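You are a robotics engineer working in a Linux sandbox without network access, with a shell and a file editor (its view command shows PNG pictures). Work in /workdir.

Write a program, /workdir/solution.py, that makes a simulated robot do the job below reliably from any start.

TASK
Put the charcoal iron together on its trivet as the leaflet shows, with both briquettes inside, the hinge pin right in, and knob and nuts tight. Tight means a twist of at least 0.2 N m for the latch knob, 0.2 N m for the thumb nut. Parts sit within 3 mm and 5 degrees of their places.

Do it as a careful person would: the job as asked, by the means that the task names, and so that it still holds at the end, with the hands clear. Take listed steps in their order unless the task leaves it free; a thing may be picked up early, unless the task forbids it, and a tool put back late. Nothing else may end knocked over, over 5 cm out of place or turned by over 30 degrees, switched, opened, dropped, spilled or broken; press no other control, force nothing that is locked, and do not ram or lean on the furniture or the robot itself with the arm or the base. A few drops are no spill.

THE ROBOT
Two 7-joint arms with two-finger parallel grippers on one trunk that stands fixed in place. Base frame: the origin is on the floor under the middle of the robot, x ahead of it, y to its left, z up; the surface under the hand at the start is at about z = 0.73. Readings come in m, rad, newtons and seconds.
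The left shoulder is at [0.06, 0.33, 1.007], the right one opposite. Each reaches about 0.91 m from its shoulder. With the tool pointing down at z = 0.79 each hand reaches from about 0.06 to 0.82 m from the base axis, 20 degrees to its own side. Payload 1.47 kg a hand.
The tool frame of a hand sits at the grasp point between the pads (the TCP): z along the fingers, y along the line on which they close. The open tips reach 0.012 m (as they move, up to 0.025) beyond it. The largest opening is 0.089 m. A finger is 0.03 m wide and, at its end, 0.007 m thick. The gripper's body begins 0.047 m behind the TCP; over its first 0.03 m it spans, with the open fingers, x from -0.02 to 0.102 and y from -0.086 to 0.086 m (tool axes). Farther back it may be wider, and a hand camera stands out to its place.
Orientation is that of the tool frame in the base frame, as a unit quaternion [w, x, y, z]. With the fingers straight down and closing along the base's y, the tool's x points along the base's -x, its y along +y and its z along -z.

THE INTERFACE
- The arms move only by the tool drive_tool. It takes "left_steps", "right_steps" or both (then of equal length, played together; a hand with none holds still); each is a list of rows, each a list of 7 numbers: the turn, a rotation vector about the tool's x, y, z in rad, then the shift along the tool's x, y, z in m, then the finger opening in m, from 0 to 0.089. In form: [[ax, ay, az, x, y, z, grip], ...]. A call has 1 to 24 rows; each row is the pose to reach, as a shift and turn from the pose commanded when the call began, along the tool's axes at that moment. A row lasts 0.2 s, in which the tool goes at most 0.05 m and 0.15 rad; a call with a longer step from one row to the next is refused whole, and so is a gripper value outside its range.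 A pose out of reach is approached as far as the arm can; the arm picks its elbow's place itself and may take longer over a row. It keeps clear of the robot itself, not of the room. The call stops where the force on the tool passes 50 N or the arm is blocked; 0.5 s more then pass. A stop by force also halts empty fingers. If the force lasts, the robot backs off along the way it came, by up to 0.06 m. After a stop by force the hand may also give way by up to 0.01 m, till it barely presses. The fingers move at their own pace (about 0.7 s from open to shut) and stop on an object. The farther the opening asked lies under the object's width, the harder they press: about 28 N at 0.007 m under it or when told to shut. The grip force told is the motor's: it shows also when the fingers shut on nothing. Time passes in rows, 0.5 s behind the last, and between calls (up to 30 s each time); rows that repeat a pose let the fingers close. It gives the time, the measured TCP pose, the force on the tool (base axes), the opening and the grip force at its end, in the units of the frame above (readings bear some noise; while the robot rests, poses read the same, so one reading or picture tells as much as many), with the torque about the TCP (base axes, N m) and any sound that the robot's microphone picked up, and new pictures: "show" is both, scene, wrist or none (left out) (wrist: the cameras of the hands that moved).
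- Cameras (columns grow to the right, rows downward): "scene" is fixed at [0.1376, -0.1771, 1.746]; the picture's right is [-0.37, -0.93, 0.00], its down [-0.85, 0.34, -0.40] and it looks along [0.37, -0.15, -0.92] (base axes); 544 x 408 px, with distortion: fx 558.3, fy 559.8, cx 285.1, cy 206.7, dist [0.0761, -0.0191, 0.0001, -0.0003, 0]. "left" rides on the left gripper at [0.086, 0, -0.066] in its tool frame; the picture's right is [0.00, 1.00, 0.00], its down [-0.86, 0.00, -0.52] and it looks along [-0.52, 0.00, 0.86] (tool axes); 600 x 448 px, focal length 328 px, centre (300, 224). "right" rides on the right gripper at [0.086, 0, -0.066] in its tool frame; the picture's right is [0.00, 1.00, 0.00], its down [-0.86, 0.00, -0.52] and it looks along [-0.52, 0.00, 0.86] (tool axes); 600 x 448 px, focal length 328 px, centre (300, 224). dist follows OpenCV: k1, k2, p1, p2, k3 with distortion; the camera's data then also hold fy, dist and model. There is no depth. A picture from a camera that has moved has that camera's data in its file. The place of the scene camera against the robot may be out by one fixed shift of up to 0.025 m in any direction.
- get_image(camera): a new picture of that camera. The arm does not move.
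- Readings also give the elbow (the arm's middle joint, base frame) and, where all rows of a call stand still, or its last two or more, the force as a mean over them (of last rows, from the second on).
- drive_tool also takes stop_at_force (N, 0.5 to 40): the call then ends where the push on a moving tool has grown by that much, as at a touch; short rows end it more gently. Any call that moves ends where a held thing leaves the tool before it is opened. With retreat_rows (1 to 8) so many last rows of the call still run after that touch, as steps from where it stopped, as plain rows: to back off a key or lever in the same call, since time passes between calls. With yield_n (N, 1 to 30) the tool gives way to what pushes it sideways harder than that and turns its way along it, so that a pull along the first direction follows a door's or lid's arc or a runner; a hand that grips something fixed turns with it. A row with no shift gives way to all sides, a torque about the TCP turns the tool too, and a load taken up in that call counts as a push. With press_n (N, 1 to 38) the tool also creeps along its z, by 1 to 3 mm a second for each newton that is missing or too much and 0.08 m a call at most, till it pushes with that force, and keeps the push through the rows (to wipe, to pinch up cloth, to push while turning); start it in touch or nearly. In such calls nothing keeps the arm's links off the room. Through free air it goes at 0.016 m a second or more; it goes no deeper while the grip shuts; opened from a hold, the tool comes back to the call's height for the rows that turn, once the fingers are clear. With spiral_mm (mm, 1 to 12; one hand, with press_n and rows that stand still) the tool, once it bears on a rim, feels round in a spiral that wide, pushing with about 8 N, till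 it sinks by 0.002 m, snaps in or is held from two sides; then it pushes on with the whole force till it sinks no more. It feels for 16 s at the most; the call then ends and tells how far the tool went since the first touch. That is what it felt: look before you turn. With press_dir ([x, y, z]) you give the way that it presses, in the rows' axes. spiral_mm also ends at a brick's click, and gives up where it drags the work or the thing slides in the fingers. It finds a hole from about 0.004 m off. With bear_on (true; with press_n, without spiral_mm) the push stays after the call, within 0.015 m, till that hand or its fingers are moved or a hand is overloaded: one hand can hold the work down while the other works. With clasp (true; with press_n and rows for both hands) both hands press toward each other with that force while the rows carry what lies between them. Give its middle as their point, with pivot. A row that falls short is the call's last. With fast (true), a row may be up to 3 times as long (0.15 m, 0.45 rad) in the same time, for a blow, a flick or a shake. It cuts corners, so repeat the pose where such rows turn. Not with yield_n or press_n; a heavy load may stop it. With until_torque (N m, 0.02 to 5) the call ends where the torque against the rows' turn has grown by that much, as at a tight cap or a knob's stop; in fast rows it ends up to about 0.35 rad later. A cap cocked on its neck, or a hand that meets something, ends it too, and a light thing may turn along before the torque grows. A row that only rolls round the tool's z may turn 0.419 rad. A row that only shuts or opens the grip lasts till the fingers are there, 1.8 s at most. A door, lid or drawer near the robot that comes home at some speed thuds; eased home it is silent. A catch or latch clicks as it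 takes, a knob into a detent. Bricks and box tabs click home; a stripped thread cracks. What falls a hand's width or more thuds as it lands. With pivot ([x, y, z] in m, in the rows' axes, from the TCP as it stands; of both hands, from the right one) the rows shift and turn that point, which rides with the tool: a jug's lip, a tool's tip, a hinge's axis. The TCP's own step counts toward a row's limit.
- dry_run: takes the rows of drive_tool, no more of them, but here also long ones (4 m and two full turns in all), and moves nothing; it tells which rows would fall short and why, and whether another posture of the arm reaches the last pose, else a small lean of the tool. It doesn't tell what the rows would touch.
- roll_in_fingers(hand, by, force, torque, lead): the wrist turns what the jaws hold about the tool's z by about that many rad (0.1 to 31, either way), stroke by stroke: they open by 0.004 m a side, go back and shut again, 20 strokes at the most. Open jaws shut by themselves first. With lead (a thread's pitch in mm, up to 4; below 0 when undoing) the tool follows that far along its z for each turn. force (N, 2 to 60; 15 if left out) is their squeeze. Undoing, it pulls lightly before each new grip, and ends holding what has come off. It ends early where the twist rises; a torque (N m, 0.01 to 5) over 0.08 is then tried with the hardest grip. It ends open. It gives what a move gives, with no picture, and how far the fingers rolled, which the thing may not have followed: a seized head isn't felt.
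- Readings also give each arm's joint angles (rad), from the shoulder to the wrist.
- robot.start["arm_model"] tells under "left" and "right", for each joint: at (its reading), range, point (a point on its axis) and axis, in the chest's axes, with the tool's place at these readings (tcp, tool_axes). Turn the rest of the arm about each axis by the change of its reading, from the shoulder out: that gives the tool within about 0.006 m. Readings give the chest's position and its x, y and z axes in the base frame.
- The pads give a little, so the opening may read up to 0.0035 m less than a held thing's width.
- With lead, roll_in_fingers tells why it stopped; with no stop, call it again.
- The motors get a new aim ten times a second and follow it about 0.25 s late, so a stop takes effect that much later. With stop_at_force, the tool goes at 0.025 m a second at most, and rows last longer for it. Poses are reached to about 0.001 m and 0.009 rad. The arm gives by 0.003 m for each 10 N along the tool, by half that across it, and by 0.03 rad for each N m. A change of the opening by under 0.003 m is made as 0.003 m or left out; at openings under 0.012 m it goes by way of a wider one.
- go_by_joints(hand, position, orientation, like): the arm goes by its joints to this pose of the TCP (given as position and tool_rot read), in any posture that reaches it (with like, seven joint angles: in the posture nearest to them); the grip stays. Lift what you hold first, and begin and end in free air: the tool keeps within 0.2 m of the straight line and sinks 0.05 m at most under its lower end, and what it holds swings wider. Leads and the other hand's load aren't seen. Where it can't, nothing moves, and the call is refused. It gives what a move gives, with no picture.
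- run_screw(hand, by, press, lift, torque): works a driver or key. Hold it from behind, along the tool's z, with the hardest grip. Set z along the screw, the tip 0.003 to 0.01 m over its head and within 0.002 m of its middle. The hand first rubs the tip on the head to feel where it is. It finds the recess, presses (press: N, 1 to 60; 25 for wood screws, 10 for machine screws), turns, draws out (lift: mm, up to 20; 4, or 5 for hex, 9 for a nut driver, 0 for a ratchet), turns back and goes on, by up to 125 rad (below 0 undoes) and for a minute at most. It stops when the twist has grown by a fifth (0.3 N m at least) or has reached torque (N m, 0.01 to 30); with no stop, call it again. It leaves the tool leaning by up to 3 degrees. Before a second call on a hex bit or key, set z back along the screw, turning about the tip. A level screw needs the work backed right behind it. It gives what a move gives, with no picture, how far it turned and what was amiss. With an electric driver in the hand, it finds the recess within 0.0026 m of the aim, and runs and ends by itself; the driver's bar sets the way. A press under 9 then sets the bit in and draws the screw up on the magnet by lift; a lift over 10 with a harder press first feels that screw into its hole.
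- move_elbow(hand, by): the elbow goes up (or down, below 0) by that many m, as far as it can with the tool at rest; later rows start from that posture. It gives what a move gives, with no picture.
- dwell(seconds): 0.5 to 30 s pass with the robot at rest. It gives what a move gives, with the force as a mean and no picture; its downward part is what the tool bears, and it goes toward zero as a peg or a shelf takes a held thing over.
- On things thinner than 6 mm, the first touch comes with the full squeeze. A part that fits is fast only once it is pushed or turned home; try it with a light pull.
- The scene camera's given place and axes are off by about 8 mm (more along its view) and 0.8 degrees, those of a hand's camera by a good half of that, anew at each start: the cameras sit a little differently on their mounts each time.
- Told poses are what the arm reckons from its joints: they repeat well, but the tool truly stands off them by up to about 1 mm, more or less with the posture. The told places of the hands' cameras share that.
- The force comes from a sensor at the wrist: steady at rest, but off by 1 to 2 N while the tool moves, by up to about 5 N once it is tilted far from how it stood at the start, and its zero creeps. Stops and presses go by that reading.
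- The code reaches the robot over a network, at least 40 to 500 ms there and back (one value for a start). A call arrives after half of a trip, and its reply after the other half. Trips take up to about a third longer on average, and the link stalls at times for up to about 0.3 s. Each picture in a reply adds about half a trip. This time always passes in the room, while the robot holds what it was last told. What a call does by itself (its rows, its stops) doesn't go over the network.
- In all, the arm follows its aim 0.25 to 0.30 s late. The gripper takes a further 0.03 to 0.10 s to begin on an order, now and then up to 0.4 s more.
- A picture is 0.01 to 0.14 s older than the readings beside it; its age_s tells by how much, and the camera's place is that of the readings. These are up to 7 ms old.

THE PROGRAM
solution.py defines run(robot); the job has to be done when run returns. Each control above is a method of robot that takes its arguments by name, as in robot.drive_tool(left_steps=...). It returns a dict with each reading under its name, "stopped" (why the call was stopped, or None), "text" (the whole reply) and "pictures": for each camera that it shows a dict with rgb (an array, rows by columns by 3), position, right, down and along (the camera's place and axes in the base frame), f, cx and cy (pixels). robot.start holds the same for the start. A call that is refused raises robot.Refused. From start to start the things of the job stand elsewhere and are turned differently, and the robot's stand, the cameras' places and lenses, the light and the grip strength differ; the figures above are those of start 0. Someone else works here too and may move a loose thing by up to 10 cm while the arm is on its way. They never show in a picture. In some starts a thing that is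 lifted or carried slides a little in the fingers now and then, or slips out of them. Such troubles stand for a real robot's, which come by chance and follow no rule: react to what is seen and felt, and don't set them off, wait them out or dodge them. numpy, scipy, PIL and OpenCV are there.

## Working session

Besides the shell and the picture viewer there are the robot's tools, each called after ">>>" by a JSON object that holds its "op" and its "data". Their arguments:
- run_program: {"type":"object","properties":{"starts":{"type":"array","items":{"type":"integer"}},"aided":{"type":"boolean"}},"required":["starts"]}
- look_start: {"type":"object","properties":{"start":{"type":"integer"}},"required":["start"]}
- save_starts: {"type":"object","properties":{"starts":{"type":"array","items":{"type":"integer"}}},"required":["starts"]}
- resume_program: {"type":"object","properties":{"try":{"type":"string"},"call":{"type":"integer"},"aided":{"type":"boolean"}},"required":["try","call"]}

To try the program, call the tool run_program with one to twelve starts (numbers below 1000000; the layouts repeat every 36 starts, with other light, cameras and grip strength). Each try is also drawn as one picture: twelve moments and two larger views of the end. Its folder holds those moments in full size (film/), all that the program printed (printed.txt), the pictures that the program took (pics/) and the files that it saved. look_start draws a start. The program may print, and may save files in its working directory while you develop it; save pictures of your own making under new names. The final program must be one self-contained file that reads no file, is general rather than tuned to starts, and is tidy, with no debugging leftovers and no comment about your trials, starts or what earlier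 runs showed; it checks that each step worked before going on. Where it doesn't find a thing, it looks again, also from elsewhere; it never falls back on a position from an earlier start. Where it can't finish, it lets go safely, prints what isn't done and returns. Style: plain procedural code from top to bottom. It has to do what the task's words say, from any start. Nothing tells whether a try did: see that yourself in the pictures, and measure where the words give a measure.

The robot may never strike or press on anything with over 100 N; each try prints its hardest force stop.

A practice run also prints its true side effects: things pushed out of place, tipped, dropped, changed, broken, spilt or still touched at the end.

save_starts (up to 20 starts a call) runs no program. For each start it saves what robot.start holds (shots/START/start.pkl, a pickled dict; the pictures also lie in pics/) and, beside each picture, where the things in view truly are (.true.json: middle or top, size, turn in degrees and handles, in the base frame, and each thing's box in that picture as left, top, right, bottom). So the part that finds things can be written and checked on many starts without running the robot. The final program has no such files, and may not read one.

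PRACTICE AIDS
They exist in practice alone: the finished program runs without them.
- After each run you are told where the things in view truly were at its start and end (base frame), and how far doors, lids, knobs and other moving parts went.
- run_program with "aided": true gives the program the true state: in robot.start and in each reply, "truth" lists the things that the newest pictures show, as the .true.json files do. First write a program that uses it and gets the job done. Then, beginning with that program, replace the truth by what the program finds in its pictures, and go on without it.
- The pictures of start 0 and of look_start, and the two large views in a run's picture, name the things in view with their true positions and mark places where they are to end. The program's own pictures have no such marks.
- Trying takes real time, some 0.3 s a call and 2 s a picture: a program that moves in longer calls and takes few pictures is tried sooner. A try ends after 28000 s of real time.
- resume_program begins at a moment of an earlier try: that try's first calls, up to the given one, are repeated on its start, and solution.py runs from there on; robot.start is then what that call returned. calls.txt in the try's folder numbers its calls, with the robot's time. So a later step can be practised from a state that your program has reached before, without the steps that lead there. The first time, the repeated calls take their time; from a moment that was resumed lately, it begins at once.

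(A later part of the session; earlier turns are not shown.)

```bash
cd /workdir && cat src/9_job.py; cat tools/build.py tools/env.py tools/lying.py tools/refind.py; ls tools
```

```text
# ------------------------------------------------------------------ putting parts in their places

SNUG, TIGHT, FIRM, PITCH = 0.2, 0.23, 0.3, 1.0


def seat_of(step):
    return thing_named(step['base'])['pose'] @ step['seat']


def yaw_for(step):
    return heading(thing_named(step['base'])['pose'][:3, 0]) + step['yaw']


def tool_at(step, rise=0.0):
    """The tool pose at which the held part stands that far over its place."""
    wanted = pointing_down((0, 0, 0), yaw_for(step)) @ STATE['hold']
    return moved(z=rise) @ spun_like(step['name'], seat_of(step), wanted) @ inverse(STATE['hold'])


def sight_iron(name, views):
    """Fit the body, or the lid and then its rod ends, afresh, with whatever else stands in the pictures' way."""
    thing = thing_named(name)
    others = [(SHAPES[other['name']], other['pose']) for other in known() if other.get('placed') and other is not thing]
    views = [dict(view, blockers=view['blockers'] + others) for view in views]
    near, far = (fit(name, thing['pose'], views, (doubt, doubt, 0.4, 0.01, 0.01, 0.5 * doubt)) for doubt in (0.5, 6))
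    pose = far if support(name, far, views) > 1.2 * support(name, near, views) + 0.05 else near
    if name == 'lid':
        pose = fit('rod ends', pose, views, (1, 1, 0.1, 0.01, 0.01, 0.1))
    score = support(name, pose, views)
    if score > 0.15 * STATE['clarity']:
        change = pose @ inverse(thing['pose'])
        for other in known():
            if other.get('placed') or other['name'] in ('body', 'trivet'):
                other['pose'] = change @ other['pose']
    return score


def hover(step, start):
    """Bring the held part to where its way in starts, measuring the iron and the hold on the way.

    A heavy part goes straight there at first, rather than hang half over the rim.
    """
    sides = () if 'weight' in GRIPS[step['name']] and not STATE['setbacks'] else (55, -55)
    for _ in range(3):
        views = []
        for pose in sorted((aloft(aloft(start()) @ moved(y=side)) for side in sides), key=lambda pose: length((pose - STATE['aim'])[:2, 3])):
            travel(pose)
            views.append(take_view())
        if views:
            measure_hold(views)
            sight_iron(step['base'], views)
        travel(moved(z=10) @ start())
        views.append(take_view())
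        sight_iron(step['base'], views)
        change, STATE['free force'] = measure_hold(views[-1:]), force()
        if not ready_to_place(step['name'], STATE['hold']):
            raise Setback('it has slid in the fingers')
        if change < 2:
            return


def work_in(start, goal, limit, row, pitch, tries, slack=0.8):
    """Feel the held part along a line; returns how far short it stays.

    Wherever it catches, a spiral of offsets is tried round a middle that gives way to what pushes from the side.
    """
    way, whole = unit(goal[:3, 3] - start[:3, 3]), length(goal[:3, 3] - start[:3, 3])
    across = unit(np.cross(way, (0.3, 0.5, 0.8)))
    centre, best, count = np.zeros(3), 0.0, 0
    while count < tries:
        offset = centre + pitch * np.sqrt(count) * (np.cos(2.4 * count) * across + np.sin(2.4 * count) * np.cross(way, across))
        move(moved(*offset + max(best - 2.5, 0) * way) @ start, anchored=count > 0)
        stopped = move(moved(*offset) @ goal, step=row, anchored=True, stop_at_force=limit)
        gone = (tool_pose()[:3, 3] - start[:3, 3]) @ way
        if not stopped or gone > whole - slack:
            return 0.0
        if gone > best + min(2.5 * row, 2):
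            centre, count = offset, 0
        best, count = max(best, gone), count + 1
        shift((max(best - 2.5, 0) - gone) * way, rest=0, anchored=True)
        push = np.cross(way, np.cross(force() - STATE['free force'], way))
        if length(push) > 1:
            centre = centre + min(0.3 * length(push), 0.8) * unit(push)
    return whole - best


def find_hole(step, depth):
    """Get the held part over the end of its stud or rod and that far down it."""
    hover(step, lambda: tool_at(step, step['entry']))
    tries = 22 * min(STATE['setbacks'] + 1, 3)
    if work_in(tool_at(step, step['entry'] + 3), tool_at(step, step['entry'] - depth), 1.2, 0.4, 0.5, tries):
        raise Setback("its hole wasn't found")


def lower(step, limit, row, pitch):
    """Let the held part down from where it is, with no second push once it is seated; returns how far over its place it stays."""
    seated = tool_at(step)[2, 3]
    work_in(STATE['aim'], moved(z=seated - 5 - STATE['aim'][2, 3]) @ STATE['aim'], limit, row, pitch, 9, slack=6.8)
    if tool_pose()[2, 3] > seated + 0.8:
        feel(moved(z=seated - 5 - STATE['aim'][2, 3]) @ STATE['aim'], min(limit, 3), 0.8)
    return tool_pose()[2, 3] - seated


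def lay_inside(step):
    hover(step, lambda: tool_at(step, step['entry']))
    move(tool_at(step, step['entry']))
    if abs(lower(step, 3, 2, 0.3)) > 4:
        raise Setback("it doesn't come down on its place")
    let_go(step['release'], 10)


def close_lid(step):
    find_hole(step, 5)
    if abs(lower(step, 2.5, 0.8, 0.3)) > 2.5:
        raise Setback("it doesn't come down on its place")
    let_go(step['release'], 10)


def slip_on(step):
    """Slide a part down its rod; if it binds on the way, let it go and press it down with the finger tips."""
    find_hole(step, 5)
    part, high = STATE['held'], lower(step, 7, 2.5, 0.55)
    let_go(step['release'], 10)
    if high > 2:
        top = apply(seat_of(step), (0, 0, SHAPES[step['name']]['points'][:, 2].max()))
        touch = pointing_down(top + finger_reach(13) * UP, yaw_of(STATE['aim']))
        shift((touch[2, 3] + high + 8 - STATE['aim'][2, 3]) * UP, step=15)
        STATE['width'] = 13
        move(moved(z=high + 8) @ touch, rest=2)
        for _ in range(3):
            high = feel(moved(z=-4) @ touch, 8, 2) - 4
            shift(15 * UP)
            if high < 2:
                break
        part['pose'] = moved(z=high) @ seat_of(step)
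    if abs(high) > 3.5:
        raise Setback("it doesn't come down on its place")


def push_pin(step):
    """Start the pin through the lugs, then push it home by its head with the edge of one finger."""
    def drawn_back(distance):
        return moved(*-distance * along) @ tool_at(step)

    along, width = seat_of(step)[:3, 0], GRIPS['pin']['width'] + 6
    hover(step, lambda: drawn_back(54))
    front = 16 - STATE['hold'][0, 3]
    if work_in(drawn_back(52), drawn_back(27 + front), 2.5, 0.8, 0.6, 14) > 8:
        move(drawn_back(56), step=3)
        raise Setback("it doesn't go into the lugs")
    pin, seat = STATE['held'], seat_of(step)
    pin['pose'], STATE['held'] = tool_pose() @ STATE['hold'], None
    set_grip(width)
    home = seat @ pointing_down((-18 - 15.7, width / 2 + 4.6, finger_reach(width) - 5), 180)
    behind = moved(*((pin['pose'] - seat)[:3, 3] @ along - 5) * along) @ home
    shift((behind - STATE['aim'])[:3, 3] @ along * along, step=8)
    move(behind)
    for limit in (2.5, 4.0, 8.0, 8.0, 12.0):
        feel(moved(*6 * along) @ home, limit, 0.7)
        out = (home - tool_pose())[:3, 3] @ along
        if out < 1 and limit > 3 or out < 2 and limit > 4:
            break
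    shift(-8 * along)
    pin['pose'] = moved(*-out * along) @ seat
    if not -4.5 < out < 2.5:
        raise Impasse("the pin doesn't go home")


def tight(twists):
    """Whether the twists read show that it is firm, or else tight and turned on till the fingers slip."""
    return max(twists, default=0) > (TIGHT if len(twists) > 20 else FIRM)


def turn_home(step, rest_twist, twists):
    """Turn the gripped knob or nut to the end of a stroke; once it is snug, go by small steps and note the twist at each."""
    def left():
        return wrap(yaw_of(STATE['aim']) - yaw_for(step)) + step['stroke']

    poses = rolls(STATE['aim'], left())
    if drive(poses + poses[-1:], anchored=True, until_torque=SNUG):
        while left() > -10 and not tight(twists):
            drive([STATE['aim'] @ turned(z=3)] * 3, anchored=True)
            twists.append(twist() - rest_twist)


def screw_on(step):
    """Start a knob or nut on its thread, then run it down and tighten it in strokes."""
    find_hole(step, 4.2)
    rest_twist, twists = twist(), []
    feel(moved(z=-6) @ STATE['aim'], 3, 0.4)
    axis, rise = (tool_pose() @ STATE['hold'])[:2, 3], tool_pose()[2, 3] - tool_at(step)[2, 3]
    STATE['held']['pose'], STATE['held'] = seat_of(step), None
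    shift(-0.8 * UP, anchored=True)
    for turns in np.arange(0, 10, step['stroke'] / 360):
        before = tool_pose()
        turn_home(step, rest_twist, twists)
        if tight(twists):
            let_go(step['release'], 10)
            if rise - turns * PITCH > 3:
                raise Impasse(f"the {step['name']} binds before it is down")
            return
        swing = turned(z=yaw_of(tool_pose()) - yaw_of(before))[:2, :2]
        axis += 0.3 * (np.linalg.solve(np.eye(2) - swing, tool_pose()[:2, 3] - swing @ before[:2, 3]) - axis)
        grip = pointing_down((*axis, seat_of(step)[2, 3] + 3 + finger_reach(opening())), yaw_of(STATE['aim']) + step['stroke'])
        poses = [STATE['aim']] + rolls(STATE['aim'], -step['stroke']) + [grip]
        drive(poses, [step['release']] * len(poses))
        rest_twist = twist()
        drive([STATE['aim'], moved(z=-0.6) @ STATE['aim']], [0, 0], anchored=True)
        if opening() < 0.8 * GRIPS[step['name']]['width']:
            break
    let_go(step['release'], 10)
    raise Setback("it doesn't come tight")


STEPS = [
    dict(name='grate', way=lay_inside, base='body', seat=moved(80.4, 0, 12), yaw=180, entry=64, release=16),
    *[dict(name='briquette', way=lay_inside, base='body', seat=moved(x, 0, 23), yaw=210, entry=52, release=39) for x in (32, 114)],
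    dict(name='lid', way=close_lid, base='body', seat=moved(0, 0, 66), yaw=0, entry=16, release=28),
    dict(name='pin', way=push_pin, base='body', seat=moved(HINGE_X, -22.5, HINGE_Z) @ turned(z=90), yaw=270),
    dict(name='knob', way=screw_on, base='body', seat=moved(STUD_X, 0, 77), yaw=210, entry=11.5, release=36, stroke=60),
    *[dict(name='pillar', way=slip_on, base='lid', seat=moved(x, 0, LID_TOP), yaw=270, entry=94.5, release=30) for x in ROD_XS],
    dict(name='handle', way=slip_on, base='lid', seat=moved(75, 0, 67), yaw=180, entry=38.5, release=40),
    *[dict(name='nut', way=screw_on, base='lid', seat=moved(x, 0, 93), yaw=330, entry=12.5, release=38, stroke=120) for x in ROD_XS],
]


def carry_out(step):
    for setbacks in range(12):
        STATE['setbacks'] = setbacks
        try:
            fetch(step['name'])
            part = STATE['held']
            step['way'](step)
            part.update(placed=True, pose=spun_like(step['name'], seat_of(step), part['pose']))
            return True
        except Setback as setback:
            print(f"{step['name']}: {setback}")
    return False


def withdraw():
    """Put down what the hand still holds and lift the hand clear."""
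    for _ in range(4):
        try:
            if STATE['held']:
                set_down()
            travel(aloft(moved(z=max(STATE['table'] + 280 - STATE['aim'][2, 3], 0)) @ STATE['aim']))
            return
        except Setback as setback:
            print(f'withdrawing the hand: {setback}')


def run(robot):
    begin(robot)
    left = list(STEPS)
    try:
        survey()
        while left and carry_out(left[0]):
            left.pop(0)
    except (Setback, Impasse) as trouble:
        print(trouble)
    withdraw()
    print('not done: ' + ', '.join(step['name'] for step in left) if left else 'done')
import sys, glob
fs = sorted(glob.glob('/workdir/src/*.py')) + ['/workdir/dev/' + f + '.py' for f in sys.argv[1:]]
open('/workdir/solution.py', 'w').write(''.join(open(f).read() for f in fs))
compile(open('/workdir/solution.py').read(), 'solution.py', 'exec')
import sys, pickle, time; sys.path.insert(0, '/workdir/tools')
from data import *
import glob
for f in sorted(glob.glob('/workdir/src/*.py')): exec(compile(open(f).read(), f, 'exec'))
np.set_printoptions(suppress=True, linewidth=170, precision=2)
NOMINAL = GIVEN_MOUNT; STATE['mount'] = NOMINAL.copy()
NAMES = {'charcoal iron body': 'body', 'iron lid': 'lid', 'fire grate': 'grate', 'charcoal briquette': 'briquette', 'wooden handle': 'handle', 'hinge pin': 'pin', 'latch knob': 'knob', 'thumb nut': 'nut', 'handle pillar': 'pillar'}
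MID = dict(body=(87.5, 0, 44.5), lid=(87.5, 0, 53), grate=(0, 0, 24), briquette=(0, 0, 18), handle=(0, 0, 13), pin=(14.5, 0, 0), knob=(0, 0, 15.5), nut=(0, 0, 7), pillar=(0, 0, 28))
def true_pose(t):
    n = NAMES[t['name']]
    return moved(*(np.array(t['centre']) * 1000)) @ turned(z=t['yaw'] + dict(pin=90, knob=30).get(n, 0)) @ moved(*(-np.array(MID[n])))
def mkview(e, camrot=True):
    tp, tR = e['pose']; T = np.eye(4); T[:3, :3] = tR; T[:3, 3] = np.array(tp) * 1000
    p = e['pic']
    if camrot: T[:3, :3] = np.array([p['right'], p['down'], p['along']]).T @ NOMINAL[:3, :3].T
    T = pose_of(T[:3, 3], turn_of(T))
    v = view_of(p, T, e['w'] * 1000); v['tag'] = e.get('tag'); v['blockers'] = []; return v
def overlay(view, items, scale=3, crop=True, gamma=0.7, pad=15):
    im = cv2.resize((255 * (view['rgb'] / 255.) ** gamma).astype(np.uint8), None, fx=scale, fy=scale, interpolation=cv2.INTER_CUBIC); allp = []
    for shape, cam in items:
        f, px, n = sighted(shape, view, cam); allp.append(px)
        for p in px: cv2.circle(im, tuple(np.rint(((p + 0.5) * scale - 0.5) * 4).astype(int)), 3, (0, 255, 0), -1, cv2.LINE_AA, 2)
    allp = np.vstack(allp)
    if crop and len(allp):
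        a, b = np.maximum(allp.min(0) - pad, 0).astype(int) * scale, (allp.max(0) + pad).astype(int) * scale
        im = im[a[1]:b[1], a[0]:b[0]]
    return im
def incam(view, pose): return inverse(view['tool'] @ STATE['mount']) @ pose
import os, json
def run_views(folder):
    """views of a logged run, by call number"""
    V = pickle.load(open(f'/workdir/runs/{folder}/views.pkl', 'rb'))
    fs = sorted(glob.glob(f'/workdir/runs/{folder}/pics/*_right.png'), key=lambda f: int(os.path.basename(f).split('_')[0]))[1:]
    for k, v in enumerate(V):
        own = f'/workdir/runs/{folder}/v{v["call"]}.png'
        v['file'] = own if os.path.exists(own) else fs[k] if k < len(fs) else None
    return {v['call']: v for v in V}
def as_view(v):
    STATE['mount'] = v['mount']; STATE['things'] = v['things']; STATE['held'] = None
    w = view_of(dict(v['pic'], rgb=cv2.imread(v['file'])[:, :, ::-1].copy()), v['tool'], v['width'])
    w['blockers'] = [(SHAPES[v['held']], v['tool'] @ v['hold'])] if v['held'] else []
    return w
def truth_of(v, name):
    return [true_pose(t) for t in v['truth'] if NAMES.get(t['name']) == name]
exec(open('/workdir/tools/env.py').read())
def searches(folder):
    """list of lists of views: consecutive search pictures"""
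    V = run_views(folder); out = []; last = None
    for c, v in V.items():
        if 'search' in v['stack']:
            key = [(t['name'], bool(t.get('lost'))) for t in v['things']]
            if last is None or last != key: out.append([])
            out[-1].append(v); last = key
        else: last = None
    return out
def load_state(folder):
    import re
    V = run_views(folder); vs = [as_view(v) for v in list(V.values())[:12]]
    m = re.search(r'table (\S+) side (\S+) clar (\S+)', open(f'/workdir/runs/{folder}/trace.txt').read())
    STATE.update(table=float(m[1]), side=float(m[2]), clarity=float(m[3]), doubted=[], shoulder=np.array([60., -330, 1007]))
    STATE['area'] = pickle.load(open(f'/workdir/runs/{folder}/state0.pkl', 'rb'))['state']['area']
    STATE['table colour'] = np.median(np.vstack([view['rgb'][:280:4, ::4].reshape(-1, 3) for view in vs]), axis=0)
def colours(name, pose, views):
    corners, seen = SHAPES[name]['corners'][0], []
    for view in views:
        points = apply(in_camera(view, pose), (corners + corners.mean(axis=0)) / 2)
        pixels = pixels_of(view, points)
        keep = in_frame(view, pixels) & ~hidden(view['hand'], apply(STATE['mount'], points), STATE['mount'][:3, 3])
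        seen += [view['rgb'][row, column] for column, row in pixels[keep].astype(int)]
    if not seen: return np.nan, np.nan
    _, g, b = np.log((np.array(seen) + 5.0) / (STATE['table colour'] + 5)).T
    return np.median(g), np.median(g - b)
exec(open('/workdir/tools/lying.py').read())
"""replay logged searches: python3 tools/refind.py half(0/1) [names]"""
import copy
folders = sorted(os.path.basename(f) for f in glob.glob('/workdir/runs/03[1-9]_start*') + glob.glob('/workdir/runs/0[4-9]?_start*') if os.path.exists(f + '/views.pkl') and not f.endswith(('035_start42', '034_start2')))
only = sys.argv[2].split(',') if len(sys.argv) > 2 else None
tally = {}
for folder in folders[int(sys.argv[1])::2]:
    SS = searches(folder)
    if not SS or not run_views(folder)[SS[0][0]['call']]['truth']: continue
    load_state(folder); seen = set()
    STATE['first views'] = [as_view(v) for v in list(run_views(folder).values())[:12]]
    for S in SS:
        lost = [t['name'] for t in S[0]['things'] if t.get('lost')]
        if not lost or len(S) < 6 or (only and not set(lost) & set(only)): continue
        for a, b in ((0, 6), (0, 18), (12, 30)):
            if len(S) < b: continue
            W = [as_view(v) for v in S[a:b]]; STATE['things'] = copy.deepcopy(S[a]['things'])
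            was = [t for t in STATE['things'] if t.get('lost')]; todo = []
            for t in was:
                tr = [u for u in S[b - 1]['truth'] if NAMES.get(u['name']) == t['name'] and u['centre'][2] > 0.7 and all(length(apply(o['pose'], MID[o['name']]) - 1000 * np.array(u['centre'])) > 8 for o in known() if o['name'] == t['name'])]
                if tr: todo.append((t, tr[0]))
            key = (a, b, tuple((t['name'], tuple(np.round(u['centre'], 2))) for t, u in todo))
            if not todo or key in seen: continue
            seen.add(key); t0 = time.process_time(); find_anywhere(W)
            for t, u in todo:
                c = 1000 * np.array(u['centre']); n = sum(in_frame(w, pixels_of(w, apply(inverse(w['tool'] @ STATE['mount']), c))) for w in W)
                d = length(apply(t['pose'], MID[t['name']]) - c)
                r = 'MISS' if t['lost'] else 'ok' if d < 4.5 else 'WRONG'
                tally[r] = tally.get(r, 0) + 1
                if r != 'ok' or t['score'] < 0.6 * STATE['clarity'] or os.environ.get('ALL'):
                    print(folder, S[0]['call'], a, b, t['name'], 'tilt', u['tilt'], 'in', n, r, '' if t['lost'] else 's%.2f d%.0f t%.0f' % (t['score'] / STATE['clarity'], d, tilt_of(t['pose'])), '%.0fs' % (time.process_time() - t0), flush=True)
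print(tally)
build.py
bundle.py
cal2.py
calib.py
data.py
ed.py
env.py
groups.py
lying.py
mont.py
nogrip.py
plans.py
refind.py
rf.sh
rv.py
shapefit.py
sheet.py
st.sh
stock.py
stockerr.py
truths.py
```

```bash
cd /workdir && cat src/7_paths.py src/8_grips.py
```

```text
# ------------------------------------------------------------------ getting about

OVERHANG, WRIST_ROOM, HOUSING_ROOM, ELBOW_ROOM, MAP_CELL = 7.0, 66.0, 38.0, 155.0, 5
HOME, USUAL_POSTURE = (420, -130, 1060), [0.5, 0.0, 0.0, 1.5, 0.0, 1.5, 0.0]


@functools.cache
def hand_hull(shut, wide):
    """The room that the hand takes while its fingers close from one opening to another."""
    tip, inner, outer = finger_reach(shut), shut / 2, wide / 2
    links = [block((-19, 19), (inner, outer + out), [tip - back]) for back, out in ((85, 42), (58, 34), (32, 16))]
    knuckle = [block((-7, 7), (inner, y), [z]) for y, z in ((50, -95), (51 + 0.45 * wide, -35 - 0.25 * wide), (outer + 26, tip - 50))]
    finger = [block((-16, 16), (inner, outer + 7), (tip - 37, tip)), block((-8, 8), (inner, outer + 14), (tip - 45, tip - 10)),
              np.vstack(links), np.vstack(knuckle)]
    stalk = np.vstack([block((25, 50), (-9, 9), [-150]), block((74, 98), (-9, 9), [-76])])
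    return shape_of([apply(turned(z=side), piece) for side in (0, 180) for piece in finger]
                    + [block((-20, 20), (-55, 55), (-77, -47)), block((-38, 38), (-55, 55), (-150, -77)),
                       lathe([(48, -290), (48, -150)], 8), block((72, 109), (-13, 13), (-92, -50)), stalk], 7)


def elbow_of(tool, up):
    """Where the elbow stands if it is lifted toward this direction, and the way in which it then stands out."""
    reach = reach_of(tool)
    along = np.clip((UPPER_ARM ** 2 - FOREARM ** 2 + reach @ reach) / (2 * length(reach)), -UPPER_ARM, UPPER_ARM)
    lift = up - up @ unit(reach) * unit(reach)
    return STATE['shoulder'] + along * unit(reach) + np.sqrt(UPPER_ARM ** 2 - along ** 2) * unit(lift), lift


def wall_gap(tool, hull):
    """How far the hand, the wrist and the motor housing beside it keep from the wall that stands next to the table."""
    wrist, along = apply(tool, WRIST), tool[:3, 2]
    bend = unit(np.cross(along, elbow_of(tool, UP)[0] - STATE['shoulder'] - reach_of(tool)))
    housing = wrist[1] + WRIST_OFFSET * np.cross(bend, along)[1] - 60 * abs(bend[1])
    return min(apply(tool, hull['points'])[:, 1].min() + OVERHANG, wrist[1] - WRIST_ROOM, housing - HOUSING_ROOM) - STATE['side']


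def elbow_gap(tool):
    """How far the elbow keeps from the wall when it stands in the plane of the shoulder and the tool's axis."""
    elbow, lift = elbow_of(tool, -tool[:3, 2])
    return elbow[1] - ELBOW_ROOM - STATE['side'] if lift[2] > 0.25 else -np.inf


def crowding(pose, shape, ignored=()):
    """A cost for how near a shape comes to the things known; endless where it would touch one."""
    points, cost = apply(pose, shape['points']), 0.0
    for thing in known():
        beyond = length(points - middle_of(thing['name'], thing['pose'])) - radius_of(thing['name'])
        if beyond.min() < 50 and all(thing is not other for other in ignored):
            near = apply(inverse(thing['pose']), points[beyond < max(beyond.min(), 0) + 8])
            gaps = np.array([distance_to(SHAPES[thing['name']], near).min(), distance_to(shape, apply(inverse(pose), points_of(thing))).min()])
            if gaps.min() < 1:
                return np.inf
            cost += (np.maximum(7 - gaps, 0) ** 2).sum() / 20
    return cost


def strain(tool, hull):
    """A cost for an awkward tool pose, endless where it can't be taken; the camera should stay over ground that is known."""
    reach, roll, tilt, elbow = length(reach_of(tool)), abs(wrist_roll(tool)), 180 - tilt_of(tool), elbow_gap(tool)
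    if not LEAST_REACH < reach < MOST_REACH or roll > 158 or tilt > 63 or elbow < 0:
        return np.inf
    if wall_gap(tool, hull) < 0 or apply(tool, hull['points'])[:, 2].min() < STATE['table'] + 1:
        return np.inf
    nearly = np.maximum([(reach - MOST_REACH + 21) / 8, (LEAST_REACH + 40 - reach) / 20, (40 - elbow) / 20], 0)
    return nearly.sum() + 0.015 * max(astray(apply(tool, (102, 0, -66))), 0) + (roll / 130) ** 4 + 0.02 * tilt


def cheapest(options, further):
    """Of (cost, option) pairs, the option that is cheapest once its further cost is added; None if none will do."""
    least, best = np.inf, None
    for cost, option in sorted(options, key=lambda pair: pair[0]):
        if cost >= least:
            break
        cost += further(option)
        if cost < least:
            least, best = cost, option
    return best


def within_bounds(tool, margin=0.0):
    """The pose, shifted as far as the arm's reach and the wall demand."""
    inward = unit((STATE['shoulder'] - tool[:3, 3]) * (1, 1, 0))
    for _ in range(200):
        reach = length(reach_of(tool))
        if LEAST_REACH <= reach <= MOST_REACH:
            break
        tool = moved(*inward * np.sign(reach - LEAST_REACH)) @ tool
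    return moved(y=max(margin - wall_gap(tool, hand_hull(0, round(max(opening(), STATE['width'])))), 0)) @ tool


def ground():
    """A map of the height to keep: clear of the things known, and of any loose part wherever it may stand."""
    low, high = np.array(WORKSPACE)
    floor = STATE['table'] + (ROD_TOP if loose('lid') or lacking('lid') else 80)
    heights = np.full((high - low)[::-1] // MAP_CELL, floor, np.float32)
    pieces = [apply(thing['pose'], corners) for thing in STATE['things'] if thing is not STATE['held'] for corners in SHAPES[thing['name']]['corners']]
    for corners in sorted(pieces, key=lambda corners: corners[:, 2].max()):
        cv2.fillConvexPoly(heights, cv2.convexHull(np.int32((corners[:, :2] - low) / MAP_CELL)), float(max(corners[:, 2].max(), floor)))
    return cv2.dilate(heights, cv2.getStructuringElement(cv2.MORPH_ELLIPSE, (11, 11))) + 15


def least_height(tool, heights):
    """The lowest z at which the hand and what it holds pass over the map."""
    points = hand_hull(0, round(max(opening(), STATE['width'])))['points']
    if STATE['held']:
        points = np.vstack([points, apply(STATE['hold'], SHAPES[STATE['held']['name']]['points'])])
    points = apply(tool, points)
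    columns, rows = np.clip((points[:, :2] - WORKSPACE[0]) // MAP_CELL, 0, np.array(heights.shape[::-1]) - 1).astype(int).T
    return tool[2, 3] + (heights[rows, columns] - points[:, 2]).max()


def aloft(tool):
    return moved(z=max(least_height(tool, ground()) - tool[2, 3], 0)) @ tool


def sweep(start, goal):
    """Poses on a straight line along which the tool's axis takes the shortest way and the wrist rolls the way that its range allows."""
    leans = [unit(np.cross(tool[:3, 2], UP)) * (180 - tilt_of(tool)) for tool in (start, goal)]
    first, last = (yaw_of(turned(*-lean) @ tool) for lean, tool in zip(leans, (start, goal)))
    swing = wrap(heading(apply(goal, WRIST) - STATE['shoulder']) - heading(apply(start, WRIST) - STATE['shoulder']))
    swing += wrist_roll(goal) - wrist_roll(start)
    swing += wrap(last - first - swing)
    way, change = goal[:3, 3] - start[:3, 3], leans[1] - leans[0]
    shares = np.linspace(0, 1, int(max(length(way) / 22, np.hypot(swing, length(change)) / 7)) + 2)
    return [within_bounds(pose_of(start[:3, 3] + share * way, leans[0] + share * change) @ pointing_down((0, 0, 0), first + share * swing), 6)
            for share in shares]


def elbow_swing():
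    """How far the elbow stands out to the right of the upright plane through shoulder and wrist."""
    outward = unit(np.cross(apply(tool_pose(), WRIST) - STATE['shoulder'], UP))
    return (1000 * np.array(STATE['reply']['right_elbow']) - STATE['shoulder']) @ outward


def mind_elbow():
    """Lift the elbow if it has swung out near the wall; returns how many rows it is safe to go."""
    def room():
        return 1000 * STATE['reply']['right_elbow'][1] - STATE['side'] - ELBOW_ROOM

    if elbow_swing() > (40 if room() < 40 else 100):
        call('move_elbow', hand='right', by=0.2)
        track(STATE['aim'], False)
    return int(np.clip(room() / 16, 2, 20 if tilt_of(tool_pose()) > 145 else 5))


def wrist_flipped():
    """Whether the wrist has turned over, as it may after the tool has lain in line with the forearm."""
    return abs(STATE['reply']['right_joint angles'][4]) > 1.75 and tilt_of(tool_pose()) > 145


def restore_posture():
    """Take the arm with its empty hand back to its usual posture, high up and far from the wall."""
    shift((HOME[2] - STATE['aim'][2, 3]) * UP)
    shift(HOME - STATE['aim'][:3, 3])
    call('go_by_joints', hand='right', position=[value / 1000 for value in HOME], orientation=[0.0, 1.0, 0.0, 0.0], like=USUAL_POSTURE)
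    STATE['aim'] = tool_pose()


def way_over(goal, width):
    """Rows that rise over what stands between and end above the pose; the fingers take the opening once they have risen."""
    before, STATE['width'] = STATE['width'], width
    poses, heights = sweep(STATE['aim'], goal), ground()
    least = [least_height(pose, heights) for pose in poses]
    zs = [max(pose[2, 3], *least[max(k - 1, 0):k + 2]) for k, pose in enumerate(poses)]
    way = [moved(z=min(max(zs[:k + 1]), max(zs[k:])) - pose[2, 3]) @ pose for k, pose in enumerate(poses)]
    STATE['width'] = before
    return ([(pose, before) for pose in line(STATE['aim'], way[0], 30)]
            + [(within_bounds(pose, 6), width) for start, end in zip(way, way[1:]) for pose in line(start, end, 30)])


def travel(goal, width=None):
    """Go to the pose over the top of everything, then come down to it ready to stop at a touch."""
    width = STATE['width'] if width is None else width
    rows, restored = way_over(goal, width), False
    while rows:
        count = mind_elbow()
        part, rows = [(pose, rows[0][1]) for pose in line(STATE['aim'], rows[0][0], 45)] + rows[1:count], rows[count:]
        drive(*zip(*part))
        if wrist_flipped() and not STATE['held'] and not restored:
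            restore_posture()
            rows, restored = way_over(goal, width), True
    goal = within_bounds(goal, 6)
    if STATE['aim'][2, 3] > goal[2, 3] + 1 and feel(goal, 7):
        STATE['bumps'].append(goal[:2, 3])
        shift(30 * UP)
        raise Setback('the hand met something on its way down')


def park_left_arm():
    change = inverse(tool_pose('left')) @ moved(350, 350, 1100) @ pose_of(turn=turn_of(tool_pose('left')))
    call('drive_tool', left_steps=[row_of(between(np.eye(4), change, k / 16), 89) for k in range(1, 17)])


def look_from(pose, width):
    """A picture from the pose, or from as near to it as the hand gets."""
    try:
        travel(pose, width)
    except Setback as setback:
        print(f'looking round: {setback}')
    return take_view()


def scan(xs, ys):
    """Pictures from over a grid of places, at changing finger openings; straight down where that doesn't fold the arm."""
    views = []
    for row, y in enumerate(ys):
        for x in xs[::(-1) ** row]:
            pose = pointing_down((x, y, STATE['table'] + 240), 180, -min((x - 300) / 4, 31))
            views.append(look_from(pose, (89, 60, 30)[len(views) % 3]))
    return views


def survey():
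    """Calibrate the camera and find the iron's body and the parts round it."""
    park_left_arm()
    views = scan((360, 460, 600), (-460, -290, -120, 50))
    find_mount(views)
    find_body(views)
    if lacking('body'):
        views += scan((390, 530), (-30, -200, -380))
        find_body(views)
    if lacking('body'):
        raise Setback("the iron's body isn't to be seen")
    near = [look_from(pointing_down(apply(thing_named('body')['pose'], (88, 0, 183)), yaw), 40) for yaw in (270, 180, 90)]
    calibrate_mount(views + near, known(), sweeps=())
    take_stock(views)
    STATE['first views'] = views
    if any(map(lacking, GRIPS)):
        search()


def search():
    """Look for the lacking parts round where they were last, then over the whole table from two other grids, content with ever less."""
    x, y, _ = middle_of('body', thing_named('body')['pose'])
    grids = [(x + np.array([-120, -10, 110]) + dx, y + np.array([-220, -70, 80, 230]) + dy, least)
             for dx, dy, least in ((0, 0, LIKELY), (-45, 70, POSSIBLE))]
    for thing in [thing for thing in STATE['things'] if thing.get('lost')][:1]:
        grids.insert(0, (thing['pose'][0, 3] + np.array([-100, 10]), thing['pose'][1, 3] + np.array([-80, 0, 80]), SURE))
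    views, found = [], []
    for xs, ys, least in grids:
        views = views[-6:] + scan(fitted_into(xs, 350, x + 130), fitted_into(ys, STATE['side'] + 110, y + 300))
        check_loose(views)
        found += find_anywhere(views)
        adopt(found, least)
        if not any(map(lacking, GRIPS)):
            return


def fitted_into(values, low, high):
    return np.linspace(min(max(values[0], low), high - 80), max(min(values[-1], high), low + 80), len(values))


def loose(name):
    return [thing for thing in known() if thing['name'] == name and not thing.get('placed')]


# ------------------------------------------------------------------ taking parts up and setting them down

# at: the spot between the pads; flank: another one, for a part that has fallen over; depths: how far the tips may go past it;
# wide: the opening on the way to it; turns and leans: of the tool against the part, with which it can go straight into its place;
# spare: turns that only do for setting it down; rolls: sideways tilts that the closing pads undo; skews: those that stay;
# sway: the tilt from which it rights itself when let go; weight: in N, where that matters;
# plain: the support that it shows from close by, where other things may look like it.
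GRIPS = {
    'grate': dict(at=(-6.6, 0, 36), flank=(-6.6, 33, 8), depths=(10, 8, 6, 3), width=5, wide=24,
                  turns=(0, 180), leans=(-26, 10), rolls=(7, 14), weight=4, plain=0.4),
    'briquette': dict(at=(0, 0, 28), depths=(7, 5, 3), width=34, wide=50,
                      turns=range(30, 360, 60), leans=(-5, 5), spare=range(0, 360, 60), sway=14),
    'lid': dict(at=(75.9, 0, 21), flank=(75.9, 33, 5), depths=(7, 5, 3), width=11, wide=30,
                turns=(0, 180), leans=(-17, 9), rolls=(6, 12), weight=8),
    'pin': dict(at=(-21, 0, 0), depths=(5.5, 3.5, 1.5), width=17, wide=34,
                turns=(180,), leans=(-5, 5), spare=(0,), rolls=(15,), sway=7),
    'knob': dict(at=(0, 0, 10), depths=(7, 5, 3), width=24, wide=40,
                 turns=range(30, 360, 60), leans=(-3.5, 3.5), spare=range(0, 360, 60), sway=14),
    'pillar': dict(at=(0, 0, 46), depths=(10, 8, 6, 3), width=17, wide=34, turns=range(0, 360, 15), leans=(-26, 26)),
    'handle': dict(at=(0, 0, 13), flank=(0, 0, 13), depths=(6, 4, 2, 0.5, -1.5), width=28, wide=36,
                   turns=(0, 180), leans=(-17, 17), rolls=(9,), skews=(17, 24, 29)),
    'nut': dict(at=(0, 0, 9), depths=(6, 4, 2, 0), width=26, wide=40, turns=range(0, 360, 15), leans=(-3.5, 3.5), sway=14, plain=0.52),
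}
LEANS = [0, 180] + [side * lean for lean in (8, 16, 25, 35, 45, 60, 75, 90, 125, 135, 145, 162) for side in (-1, 1)]


def ready_to_place(name, hold):
    """Whether a part that lies so in the fingers can go into its place without a new grip."""
    grip = GRIPS[name]
< truncated lines 288-310 >
...me, moved(*foot) @ turned(*-off) @ moved(*-foot) @ pose)
            cost = length(side) / 9 + 0.1 * length(off) + 0.5 * drop + 0.02 * (180 - tilt_of(tool))
            options.append((cost, moved(z=drop) @ pose, moved(*middle[:2]) @ resting(name, side, STATE['table'])))
    return min(options, key=lambda option: option[0])


def spun_like(name, pose, model):
    """Of the poses in which the part looks the same, the one nearest to the model pose."""
    period = KINDS[name][1]
    return pose @ turned(z=period * round(heading((inverse(pose) @ model)[:3, 0]) / period))


def failures(tool, tried):
    return sum(length(turn_of(tool @ inverse(other))) < 25 for other in tried)


def grip_options(thing, tried):
    """The grips that point more down than sideways and lead somewhere, as (cost, tool pose, hold)."""
    name, grip, options = thing['name'], GRIPS[thing['name']], []
    flips = [np.eye(4)] + [moved(z=2 * middle_of(name, np.eye(4))[2]) @ turned(x=180)] * (name in ('pillar', 'briquette', 'handle'))
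    rolls = [(0, 0)] + [(side * roll, 0) for roll in grip.get('rolls', ()) for side in (1, -1)]
    rolls += [(0, side * skew) for skew in grip.get('skews', ()) for side in (1, -1)]
    offsets = [(0.4 * (grip['depths'][0] - depth) + 0.1 * abs(aside), aside, moved(aside, 0, depth - finger_reach(grip['width'])))
               for depth in grip['depths'] for aside in (0, -6, 6, -11, 11)]
    sites = [moved(*grip['at'])] + [moved(*np.multiply(grip['flank'], (1, side, 1))) @ turned(x=-90 * side) for side in (1, -1) if 'flank' in grip]
    for site, lean, turn, (roll, skew) in itertools.product(sites, LEANS, (*grip['turns'], *grip.get('spare', ())), rolls):
        held = site @ pointing_down((0, 0, 0), turn, lean) @ turned(x=skew)
        for frame in [thing['pose'] @ flip @ held @ turned(x=roll) for flip in flips]:
            if frame[2, 2] < -0.45:
                ready, detour = ready_to_place(name, inverse(held)), 5 + landing(name, inverse(held @ moved(z=-finger_reach(0))))[0]
                awkward = 0.06 * abs(lean) + 0.2 * abs(roll + skew) + 4 * failures(frame, tried)
                options += [(cost + awkward + (0 if ready and not aside else detour), frame @ offset, inverse(held @ offset))
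                            for cost, aside, offset in offsets]
    return options


def access(tool, hull, ignored):
    """A cost for bringing the hand down along its axis to this pose."""
    cost = (strain(tool, hull) + strain(tool @ moved(z=-90), hull)) / 2
    for back in (0, 40, 90):
        cost += crowding(tool @ moved(z=-back), hull, ignored) if cost < np.inf else 0
    return cost


def plan_grip(thing, tried=(), ignored=()):
    """The best grip: the tool's pose, its opening on the way and the part's pose in it once it is held."""
    def further(plan):
        cost = access(plan['tool'], hand_hull(grip['width'], plan['wide']), [thing, *ignored])
        return cost if cost == np.inf or ready_to_place(thing['name'], plan['hold']) else cost + landing(thing['name'], plan['hold'])[0]

    grip = GRIPS[thing['name']]
    return cheapest([(cost + extra, dict(tool=tool, wide=wide, hold=hold)) for cost, tool, hold in grip_options(thing, tried)
                     for extra, wide in ((0, grip['wide']), (4, grip['width'] + 7))], further)


def in_the_way(thing):
    """The loose parts that would have to be moved aside for a grip on this one, or else for a push."""
    movable = [other for name in GRIPS for other in loose(name) if other is not thing]
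    plan = plan_grip(thing, ignored=movable)
    if not plan:
        near = [other for other in movable if distance_to(SHAPES[other['name']], apply(inverse(other['pose']), points_of(thing))).min() < 40]
        return near if near and not plan_shove(thing, ()) else []
    hull = hand_hull(GRIPS[thing['name']]['width'], plan['wide'])
    return [other for other in movable if access(plan['tool'], hull, [third for third in known() if third is not other]) == np.inf]


def shove_options(thing, way):
    """The shifts this way that would bring a part into the open, with their costs."""
    middle, options = points_of(thing).mean(axis=0), []
    others = np.vstack([points_of(other) for other in known() if other is not thing])
    cost = 6 * abs(np.cross(way, UP) @ thing['pose'][:3, 2])
    for distance in range(10, 131, 10):
        end = middle + distance * way
        cost += 0.4 + crowding(moved(*distance * way + 2 * UP) @ thing['pose'], SHAPES[thing['name']], [thing]) / 10
        room = min(length((others - end)[:, :2]).min() - radius_of(thing['name']), end[1] - STATE['side'] - 50)
        safe = end[1] > min(middle[1] - 1, STATE['side'] + 70) and astray(end) < max(astray(middle) + 30, 0)
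        if safe and cost < np.inf and distance % 30 == 10 and distance > 10:
            options.append((cost + 0.3 * max(45 - room, 0) + 0.1 * max(astray(end) + 50, 0), distance * way))
    return options


def plan_shove(thing, tried):
    """The best way to push a part that can't be gripped into the open with shut fingers: the tool's pose and its shift."""
    def further(plan):
        cost = access(plan['tool'], hull, [thing])
        for share in (0.4, 0.7, 1.0):
            tool = moved(*share * plan['shove']) @ plan['tool']
            cost += strain(tool, hull) / 3 + crowding(tool, hull, [thing]) if cost < np.inf else 0
        return cost

    hull, points, options = hand_hull(0, 0), points_of(thing), []
    floor = max(points[:, 2].min(), STATE['table'])
    for angle in range(0, 360, 20) if floor < STATE['table'] + 12 else ():
        way, across = turned(z=angle)[:3, :2].T
        shoves = shove_options(thing, way)
        for turn, lean, roll, aside in itertools.product((90, 180, 270), (0, -20, 20, -40, 40), (0, -18, 18, -33, 33), (0, -9, 9)):
            tool = pointing_down(points.mean(axis=0) + aside * across, angle + turn, lean) @ turned(x=roll) @ moved(z=-finger_reach(0))
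            hand = apply(tool, hull['points'])
            low = hand[:, 2] < hand[:, 2].min() + np.ptp(points[:, 2])
            if hull['points'][low, 2].min() > -40:
                tool = moved(*((points @ way).min() - (hand[low] @ way).max() - 4) * way + (floor - hand[:, 2].min()) * UP) @ tool
                awkward = 0.04 * (abs(lean) + abs(roll)) + 0.1 * abs(aside) + 4 * failures(tool, tried)
                options += [(cost + awkward + 0.4 * rise, dict(tool=moved(z=rise) @ tool, wide=0, shove=shove))
                            for cost, shove in shoves for rise in (3, 11)]
    return cheapest(options, further)


def sight(thing, views):
    """Fit a loose part afresh; it counts as lost if the newest picture should show it there and doesn't."""
    name, views = thing['name'], block_views(views)
    pose, _ = refined(name, thing['pose'], views, 2.5)
    in_sight = len(sighted(SHAPES[name], views[-1], in_camera(views[-1], thing['pose']))[0]) > 25
    if in_sight and (support(name, pose, views[-1:]) < 0.3 * thing['score'] or not colour_suits(name, pose, views[-1:])):
        count_as_lost(thing, "it isn't where it was")
    thing['pose'] = spun_like(name, pose, thing['pose'])


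def reconsider(thing, views):
    """Unless the part plainly stands as at first, try every way in which it may lie; it counts as lost if none fits."""
    name, views = thing['name'], block_views(views)
    score = support(name, thing['pose'], views)
    if thing.get('upset') or tilt_of(thing['pose']) > 1 or score < 0.5 * STATE['clarity']:
        for rival in ways_of_lying(thing, views)[:1]:
            if evidence(name, rival['pose'], views) > 1.06 * max(evidence(name, thing['pose'], views), 0) + 4:
                thing['pose'], score = spun_like(name, rival['pose'], thing['pose']), rival['score']
        if score < GRIPS[name].get('plain', 0.25) * STATE['clarity']:
            count_as_lost(thing, 'what lies there is something else')


def approach(thing):
    """Bring the fingers down at a part, looking at it on the way; returns the plan that they follow."""
    tried, views = thing.get('tried', []), []
    for leeway in (4, 4, 7, 10):
        plan = plan_grip(thing, tried) or plan_shove(thing, tried)
        if not plan:
            count_as_lost(thing, 'there is no way to get at it')
        in_part, thing['tried'] = inverse(thing['pose']) @ plan['tool'], tried + [plan['tool']]
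        lookouts = [aloft(plan['tool'] @ moved(y=side * np.sign(plan['tool'][1, 1] + 1e-6), z=-115)) for side in (50, -50)]
        travel(min(lookouts, key=lambda pose: round(strain(pose, hand_hull(0, plan['wide'])) / 2, 0)), plan['wide'])
        views.append(take_view())
        sight(thing, views)
        travel(thing['pose'] @ in_part @ moved(z=-90))
        views.append(take_view())
        sight(thing, views)
        reconsider(thing, views[-4:])
        change = inverse(plan['tool']) @ thing['pose'] @ in_part
        if length(change[:3, 3]) < leeway and length(turn_of(change)) < leeway + 1:
            break
    else:
        raise Setback("it can't be made out")
    short = feel(within_bounds(thing['pose'] @ in_part @ moved(z=-40)), 4)
    if not short:
        views.append(take_view())
        sight(thing, views)
        move(within_bounds(thing['pose'] @ in_part @ moved(z=-32)))
        short = feel(thing['pose'] @ in_part, 3, 3)
    if short > 3:
        back_off(45)
        raise Setback('the hand met something')
    if short:
        back_off(1)
    return dict(plan, tool=thing['pose'] @ in_part)


def push_clear(thing, plan):
    gone = 1 - feel(moved(*plan['shove']) @ STATE['aim'], 4, 3) / length(plan['shove'])
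    shift(-4 * unit(plan['shove']))
    back_off(45)
    thing.update(lost=True, pose=moved(*gone * plan['shove']) @ thing['pose'])


def pick_up(thing, plan):
    grip = GRIPS[thing['name']]
    if 0.35 < abs(plan['hold'][1, 2]) < 0.6:
        feel(STATE['aim'] @ moved(z=3), 2, 0.6)
    error = (inverse(tool_pose()) @ plan['tool'])[:3, 3]
    if not -4 < set_grip(0) - grip['width'] < 6.5:
        let_go(plan['wide'], 45)
        raise Setback("the fingers didn't close on it")
    hold = moved(error[0], 0, error[2]) @ plan['hold']
    STATE.update(held=thing, hold=hold, gripped=hold)
    thing.update(tried=[], upset=True)
    if feel(within_bounds(moved(z=20) @ STATE['aim']), 6 + grip.get('weight', 0)) > 8:
        let_go(plan['wide'], 45)
        raise Setback("it doesn't lift")


def back_off(distance):
    move(within_bounds(STATE['aim'] @ moved(z=-distance)), step=15)


def let_go(width, distance):
    if STATE['held']:
        STATE['held']['pose'] = tool_pose() @ STATE['hold']
    STATE['held'] = None
    set_grip(width)
    back_off(distance)


def measure_hold(views):
    """See how the held part lies in the fingers, and return by how much that has changed.

    The part is taken to have slid, or a nut to be upside down, only if the pictures clearly say so.
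    """
    name, views = STATE['held']['name'], [dict(view, tool=np.eye(4), blockers=()) for view in views]
    firm = fit(name, STATE['gripped'], views, (0.6, 0.15, 0.15, 0.05, 0.25, 0.15))
    slid = max((fit(name, STATE['hold'], views, (2 * k, 0.2, 2 * k, 0.1, 4 * k, 0.3)) for k in (1, 2.5)),
               key=lambda hold: support(name, hold, views))
    if support(name, slid, views) > 1.12 * support(name, firm, views) + 0.03:
        STATE['gripped'] = firm = slid
    if name == 'nut':
        flipped = fit(name, end_for_end(name, firm), views, (2, 0.2, 2, 0.1, 4, 0.3))
        if evidence(name, flipped, views) > evidence(name, firm, views) + 12:
            STATE['gripped'] = firm = flipped
    change, STATE['hold'] = apply(firm, SHAPES[name]['points']) - apply(STATE['hold'], SHAPES[name]['points']), firm
    return length(change).max()


def set_down():
    """Leave the held part on a free spot of the table, upright if it can be."""
    part, name = STATE['held'], STATE['held']['name']
    hull, area = hand_hull(GRIPS[name]['width'], GRIPS[name]['wide']), STATE['area'][:, 0]
    others, options = np.vstack([points_of(thing)[:, :2] for thing in STATE['things'] if thing is not part] + STATE['bumps']), []
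    _, release, rest = landing(name, STATE['hold'])
    if release is None:
        raise Setback("it can't be set down")
    for x, y in itertools.product(*(np.arange(low, high, 25) for low, high in zip(area.min(axis=0), area.max(axis=0)))):
        room = length(others - (x, y)).min() - radius_of(name) * (0.6 if name in ('lid', 'grate') else 1)
        inside, spot = -astray((x, y)), [(x, y, STATE['table'] + 4)]
        if room > 12 and inside > 10 and all(distance_to(SHAPES[thing['name']], apply(inverse(thing['pose']), spot)) > 0 for thing in known()):
            cost = 0.05 * max(60 - room, 0) + 0.05 * max(50 - inside, 0) + 0.002 * length(STATE['aim'][:2, 3] - (x, y))
            cost += 0.02 * max(abs(length(STATE['shoulder'][:2] - (x, y)) - 470) - 110, 0)
            options += [(cost, moved(x, y) @ turned(z=turn)) for turn in range(0, 360, 30)]

    def further(place):
        tool = place @ release @ inverse(STATE['hold'])
        righting = pointing_down(middle_of(name, place @ rest) + 10 * UP, heading((place @ rest)[:3, 2]), -45) @ moved(z=-22)
        regrip = righting if tilt_of(rest) > 45 else tool
        cost = (strain(tool, hull) + strain(regrip, hull) + strain(regrip @ moved(z=-90), hull)) / 3 + max(50 - wall_gap(tool, hull), 0) / 10
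        for pose in (tool, tool @ moved(z=-45), moved(z=40) @ tool, regrip):
            cost += crowding(pose, hull) if cost < np.inf else 0
        return cost + crowding(place @ release, SHAPES[name]) if cost < np.inf else cost

    place = cheapest(options, further)
    if place is None:
        raise Setback('there is no room to set it down')
    tool = place @ release @ inverse(STATE['hold'])
    travel(moved(z=12) @ tool)
    feel(moved(z=-6) @ tool, 2, 1)
    shift(0.5 * UP)
    let_go(GRIPS[name]['wide'], 45)
    part['pose'] = place @ rest


def next_to_move(name):
    """A part of this kind that can be gripped, else one that is in its way, else any of this kind."""
    if lacking(name):
        search()
    wanted = sorted(loose(name), key=lambda thing: len(thing.get('tried', ())))
    if not wanted:
        raise Setback("it isn't to be seen")
    return next(filter(plan_grip, itertools.chain(wanted, (other for thing in wanted for other in in_the_way(thing)))), wanted[0])


def fetch(name):
    """Get a part of this kind into the fingers, lying so that it can go into its place."""
    for _ in range(8):
        if not STATE['held']:
            thing = next_to_move(name)
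            plan = approach(thing)
            if 'shove' in plan:
                push_clear(thing, plan)
                continue
            pick_up(thing, plan)
        measure_hold([take_view()])
        if STATE['held']['name'] == name and ready_to_place(name, STATE['hold']) and not wrist_flipped():
            return
        set_down()
    raise Setback("it won't lie straight in the fingers")
```

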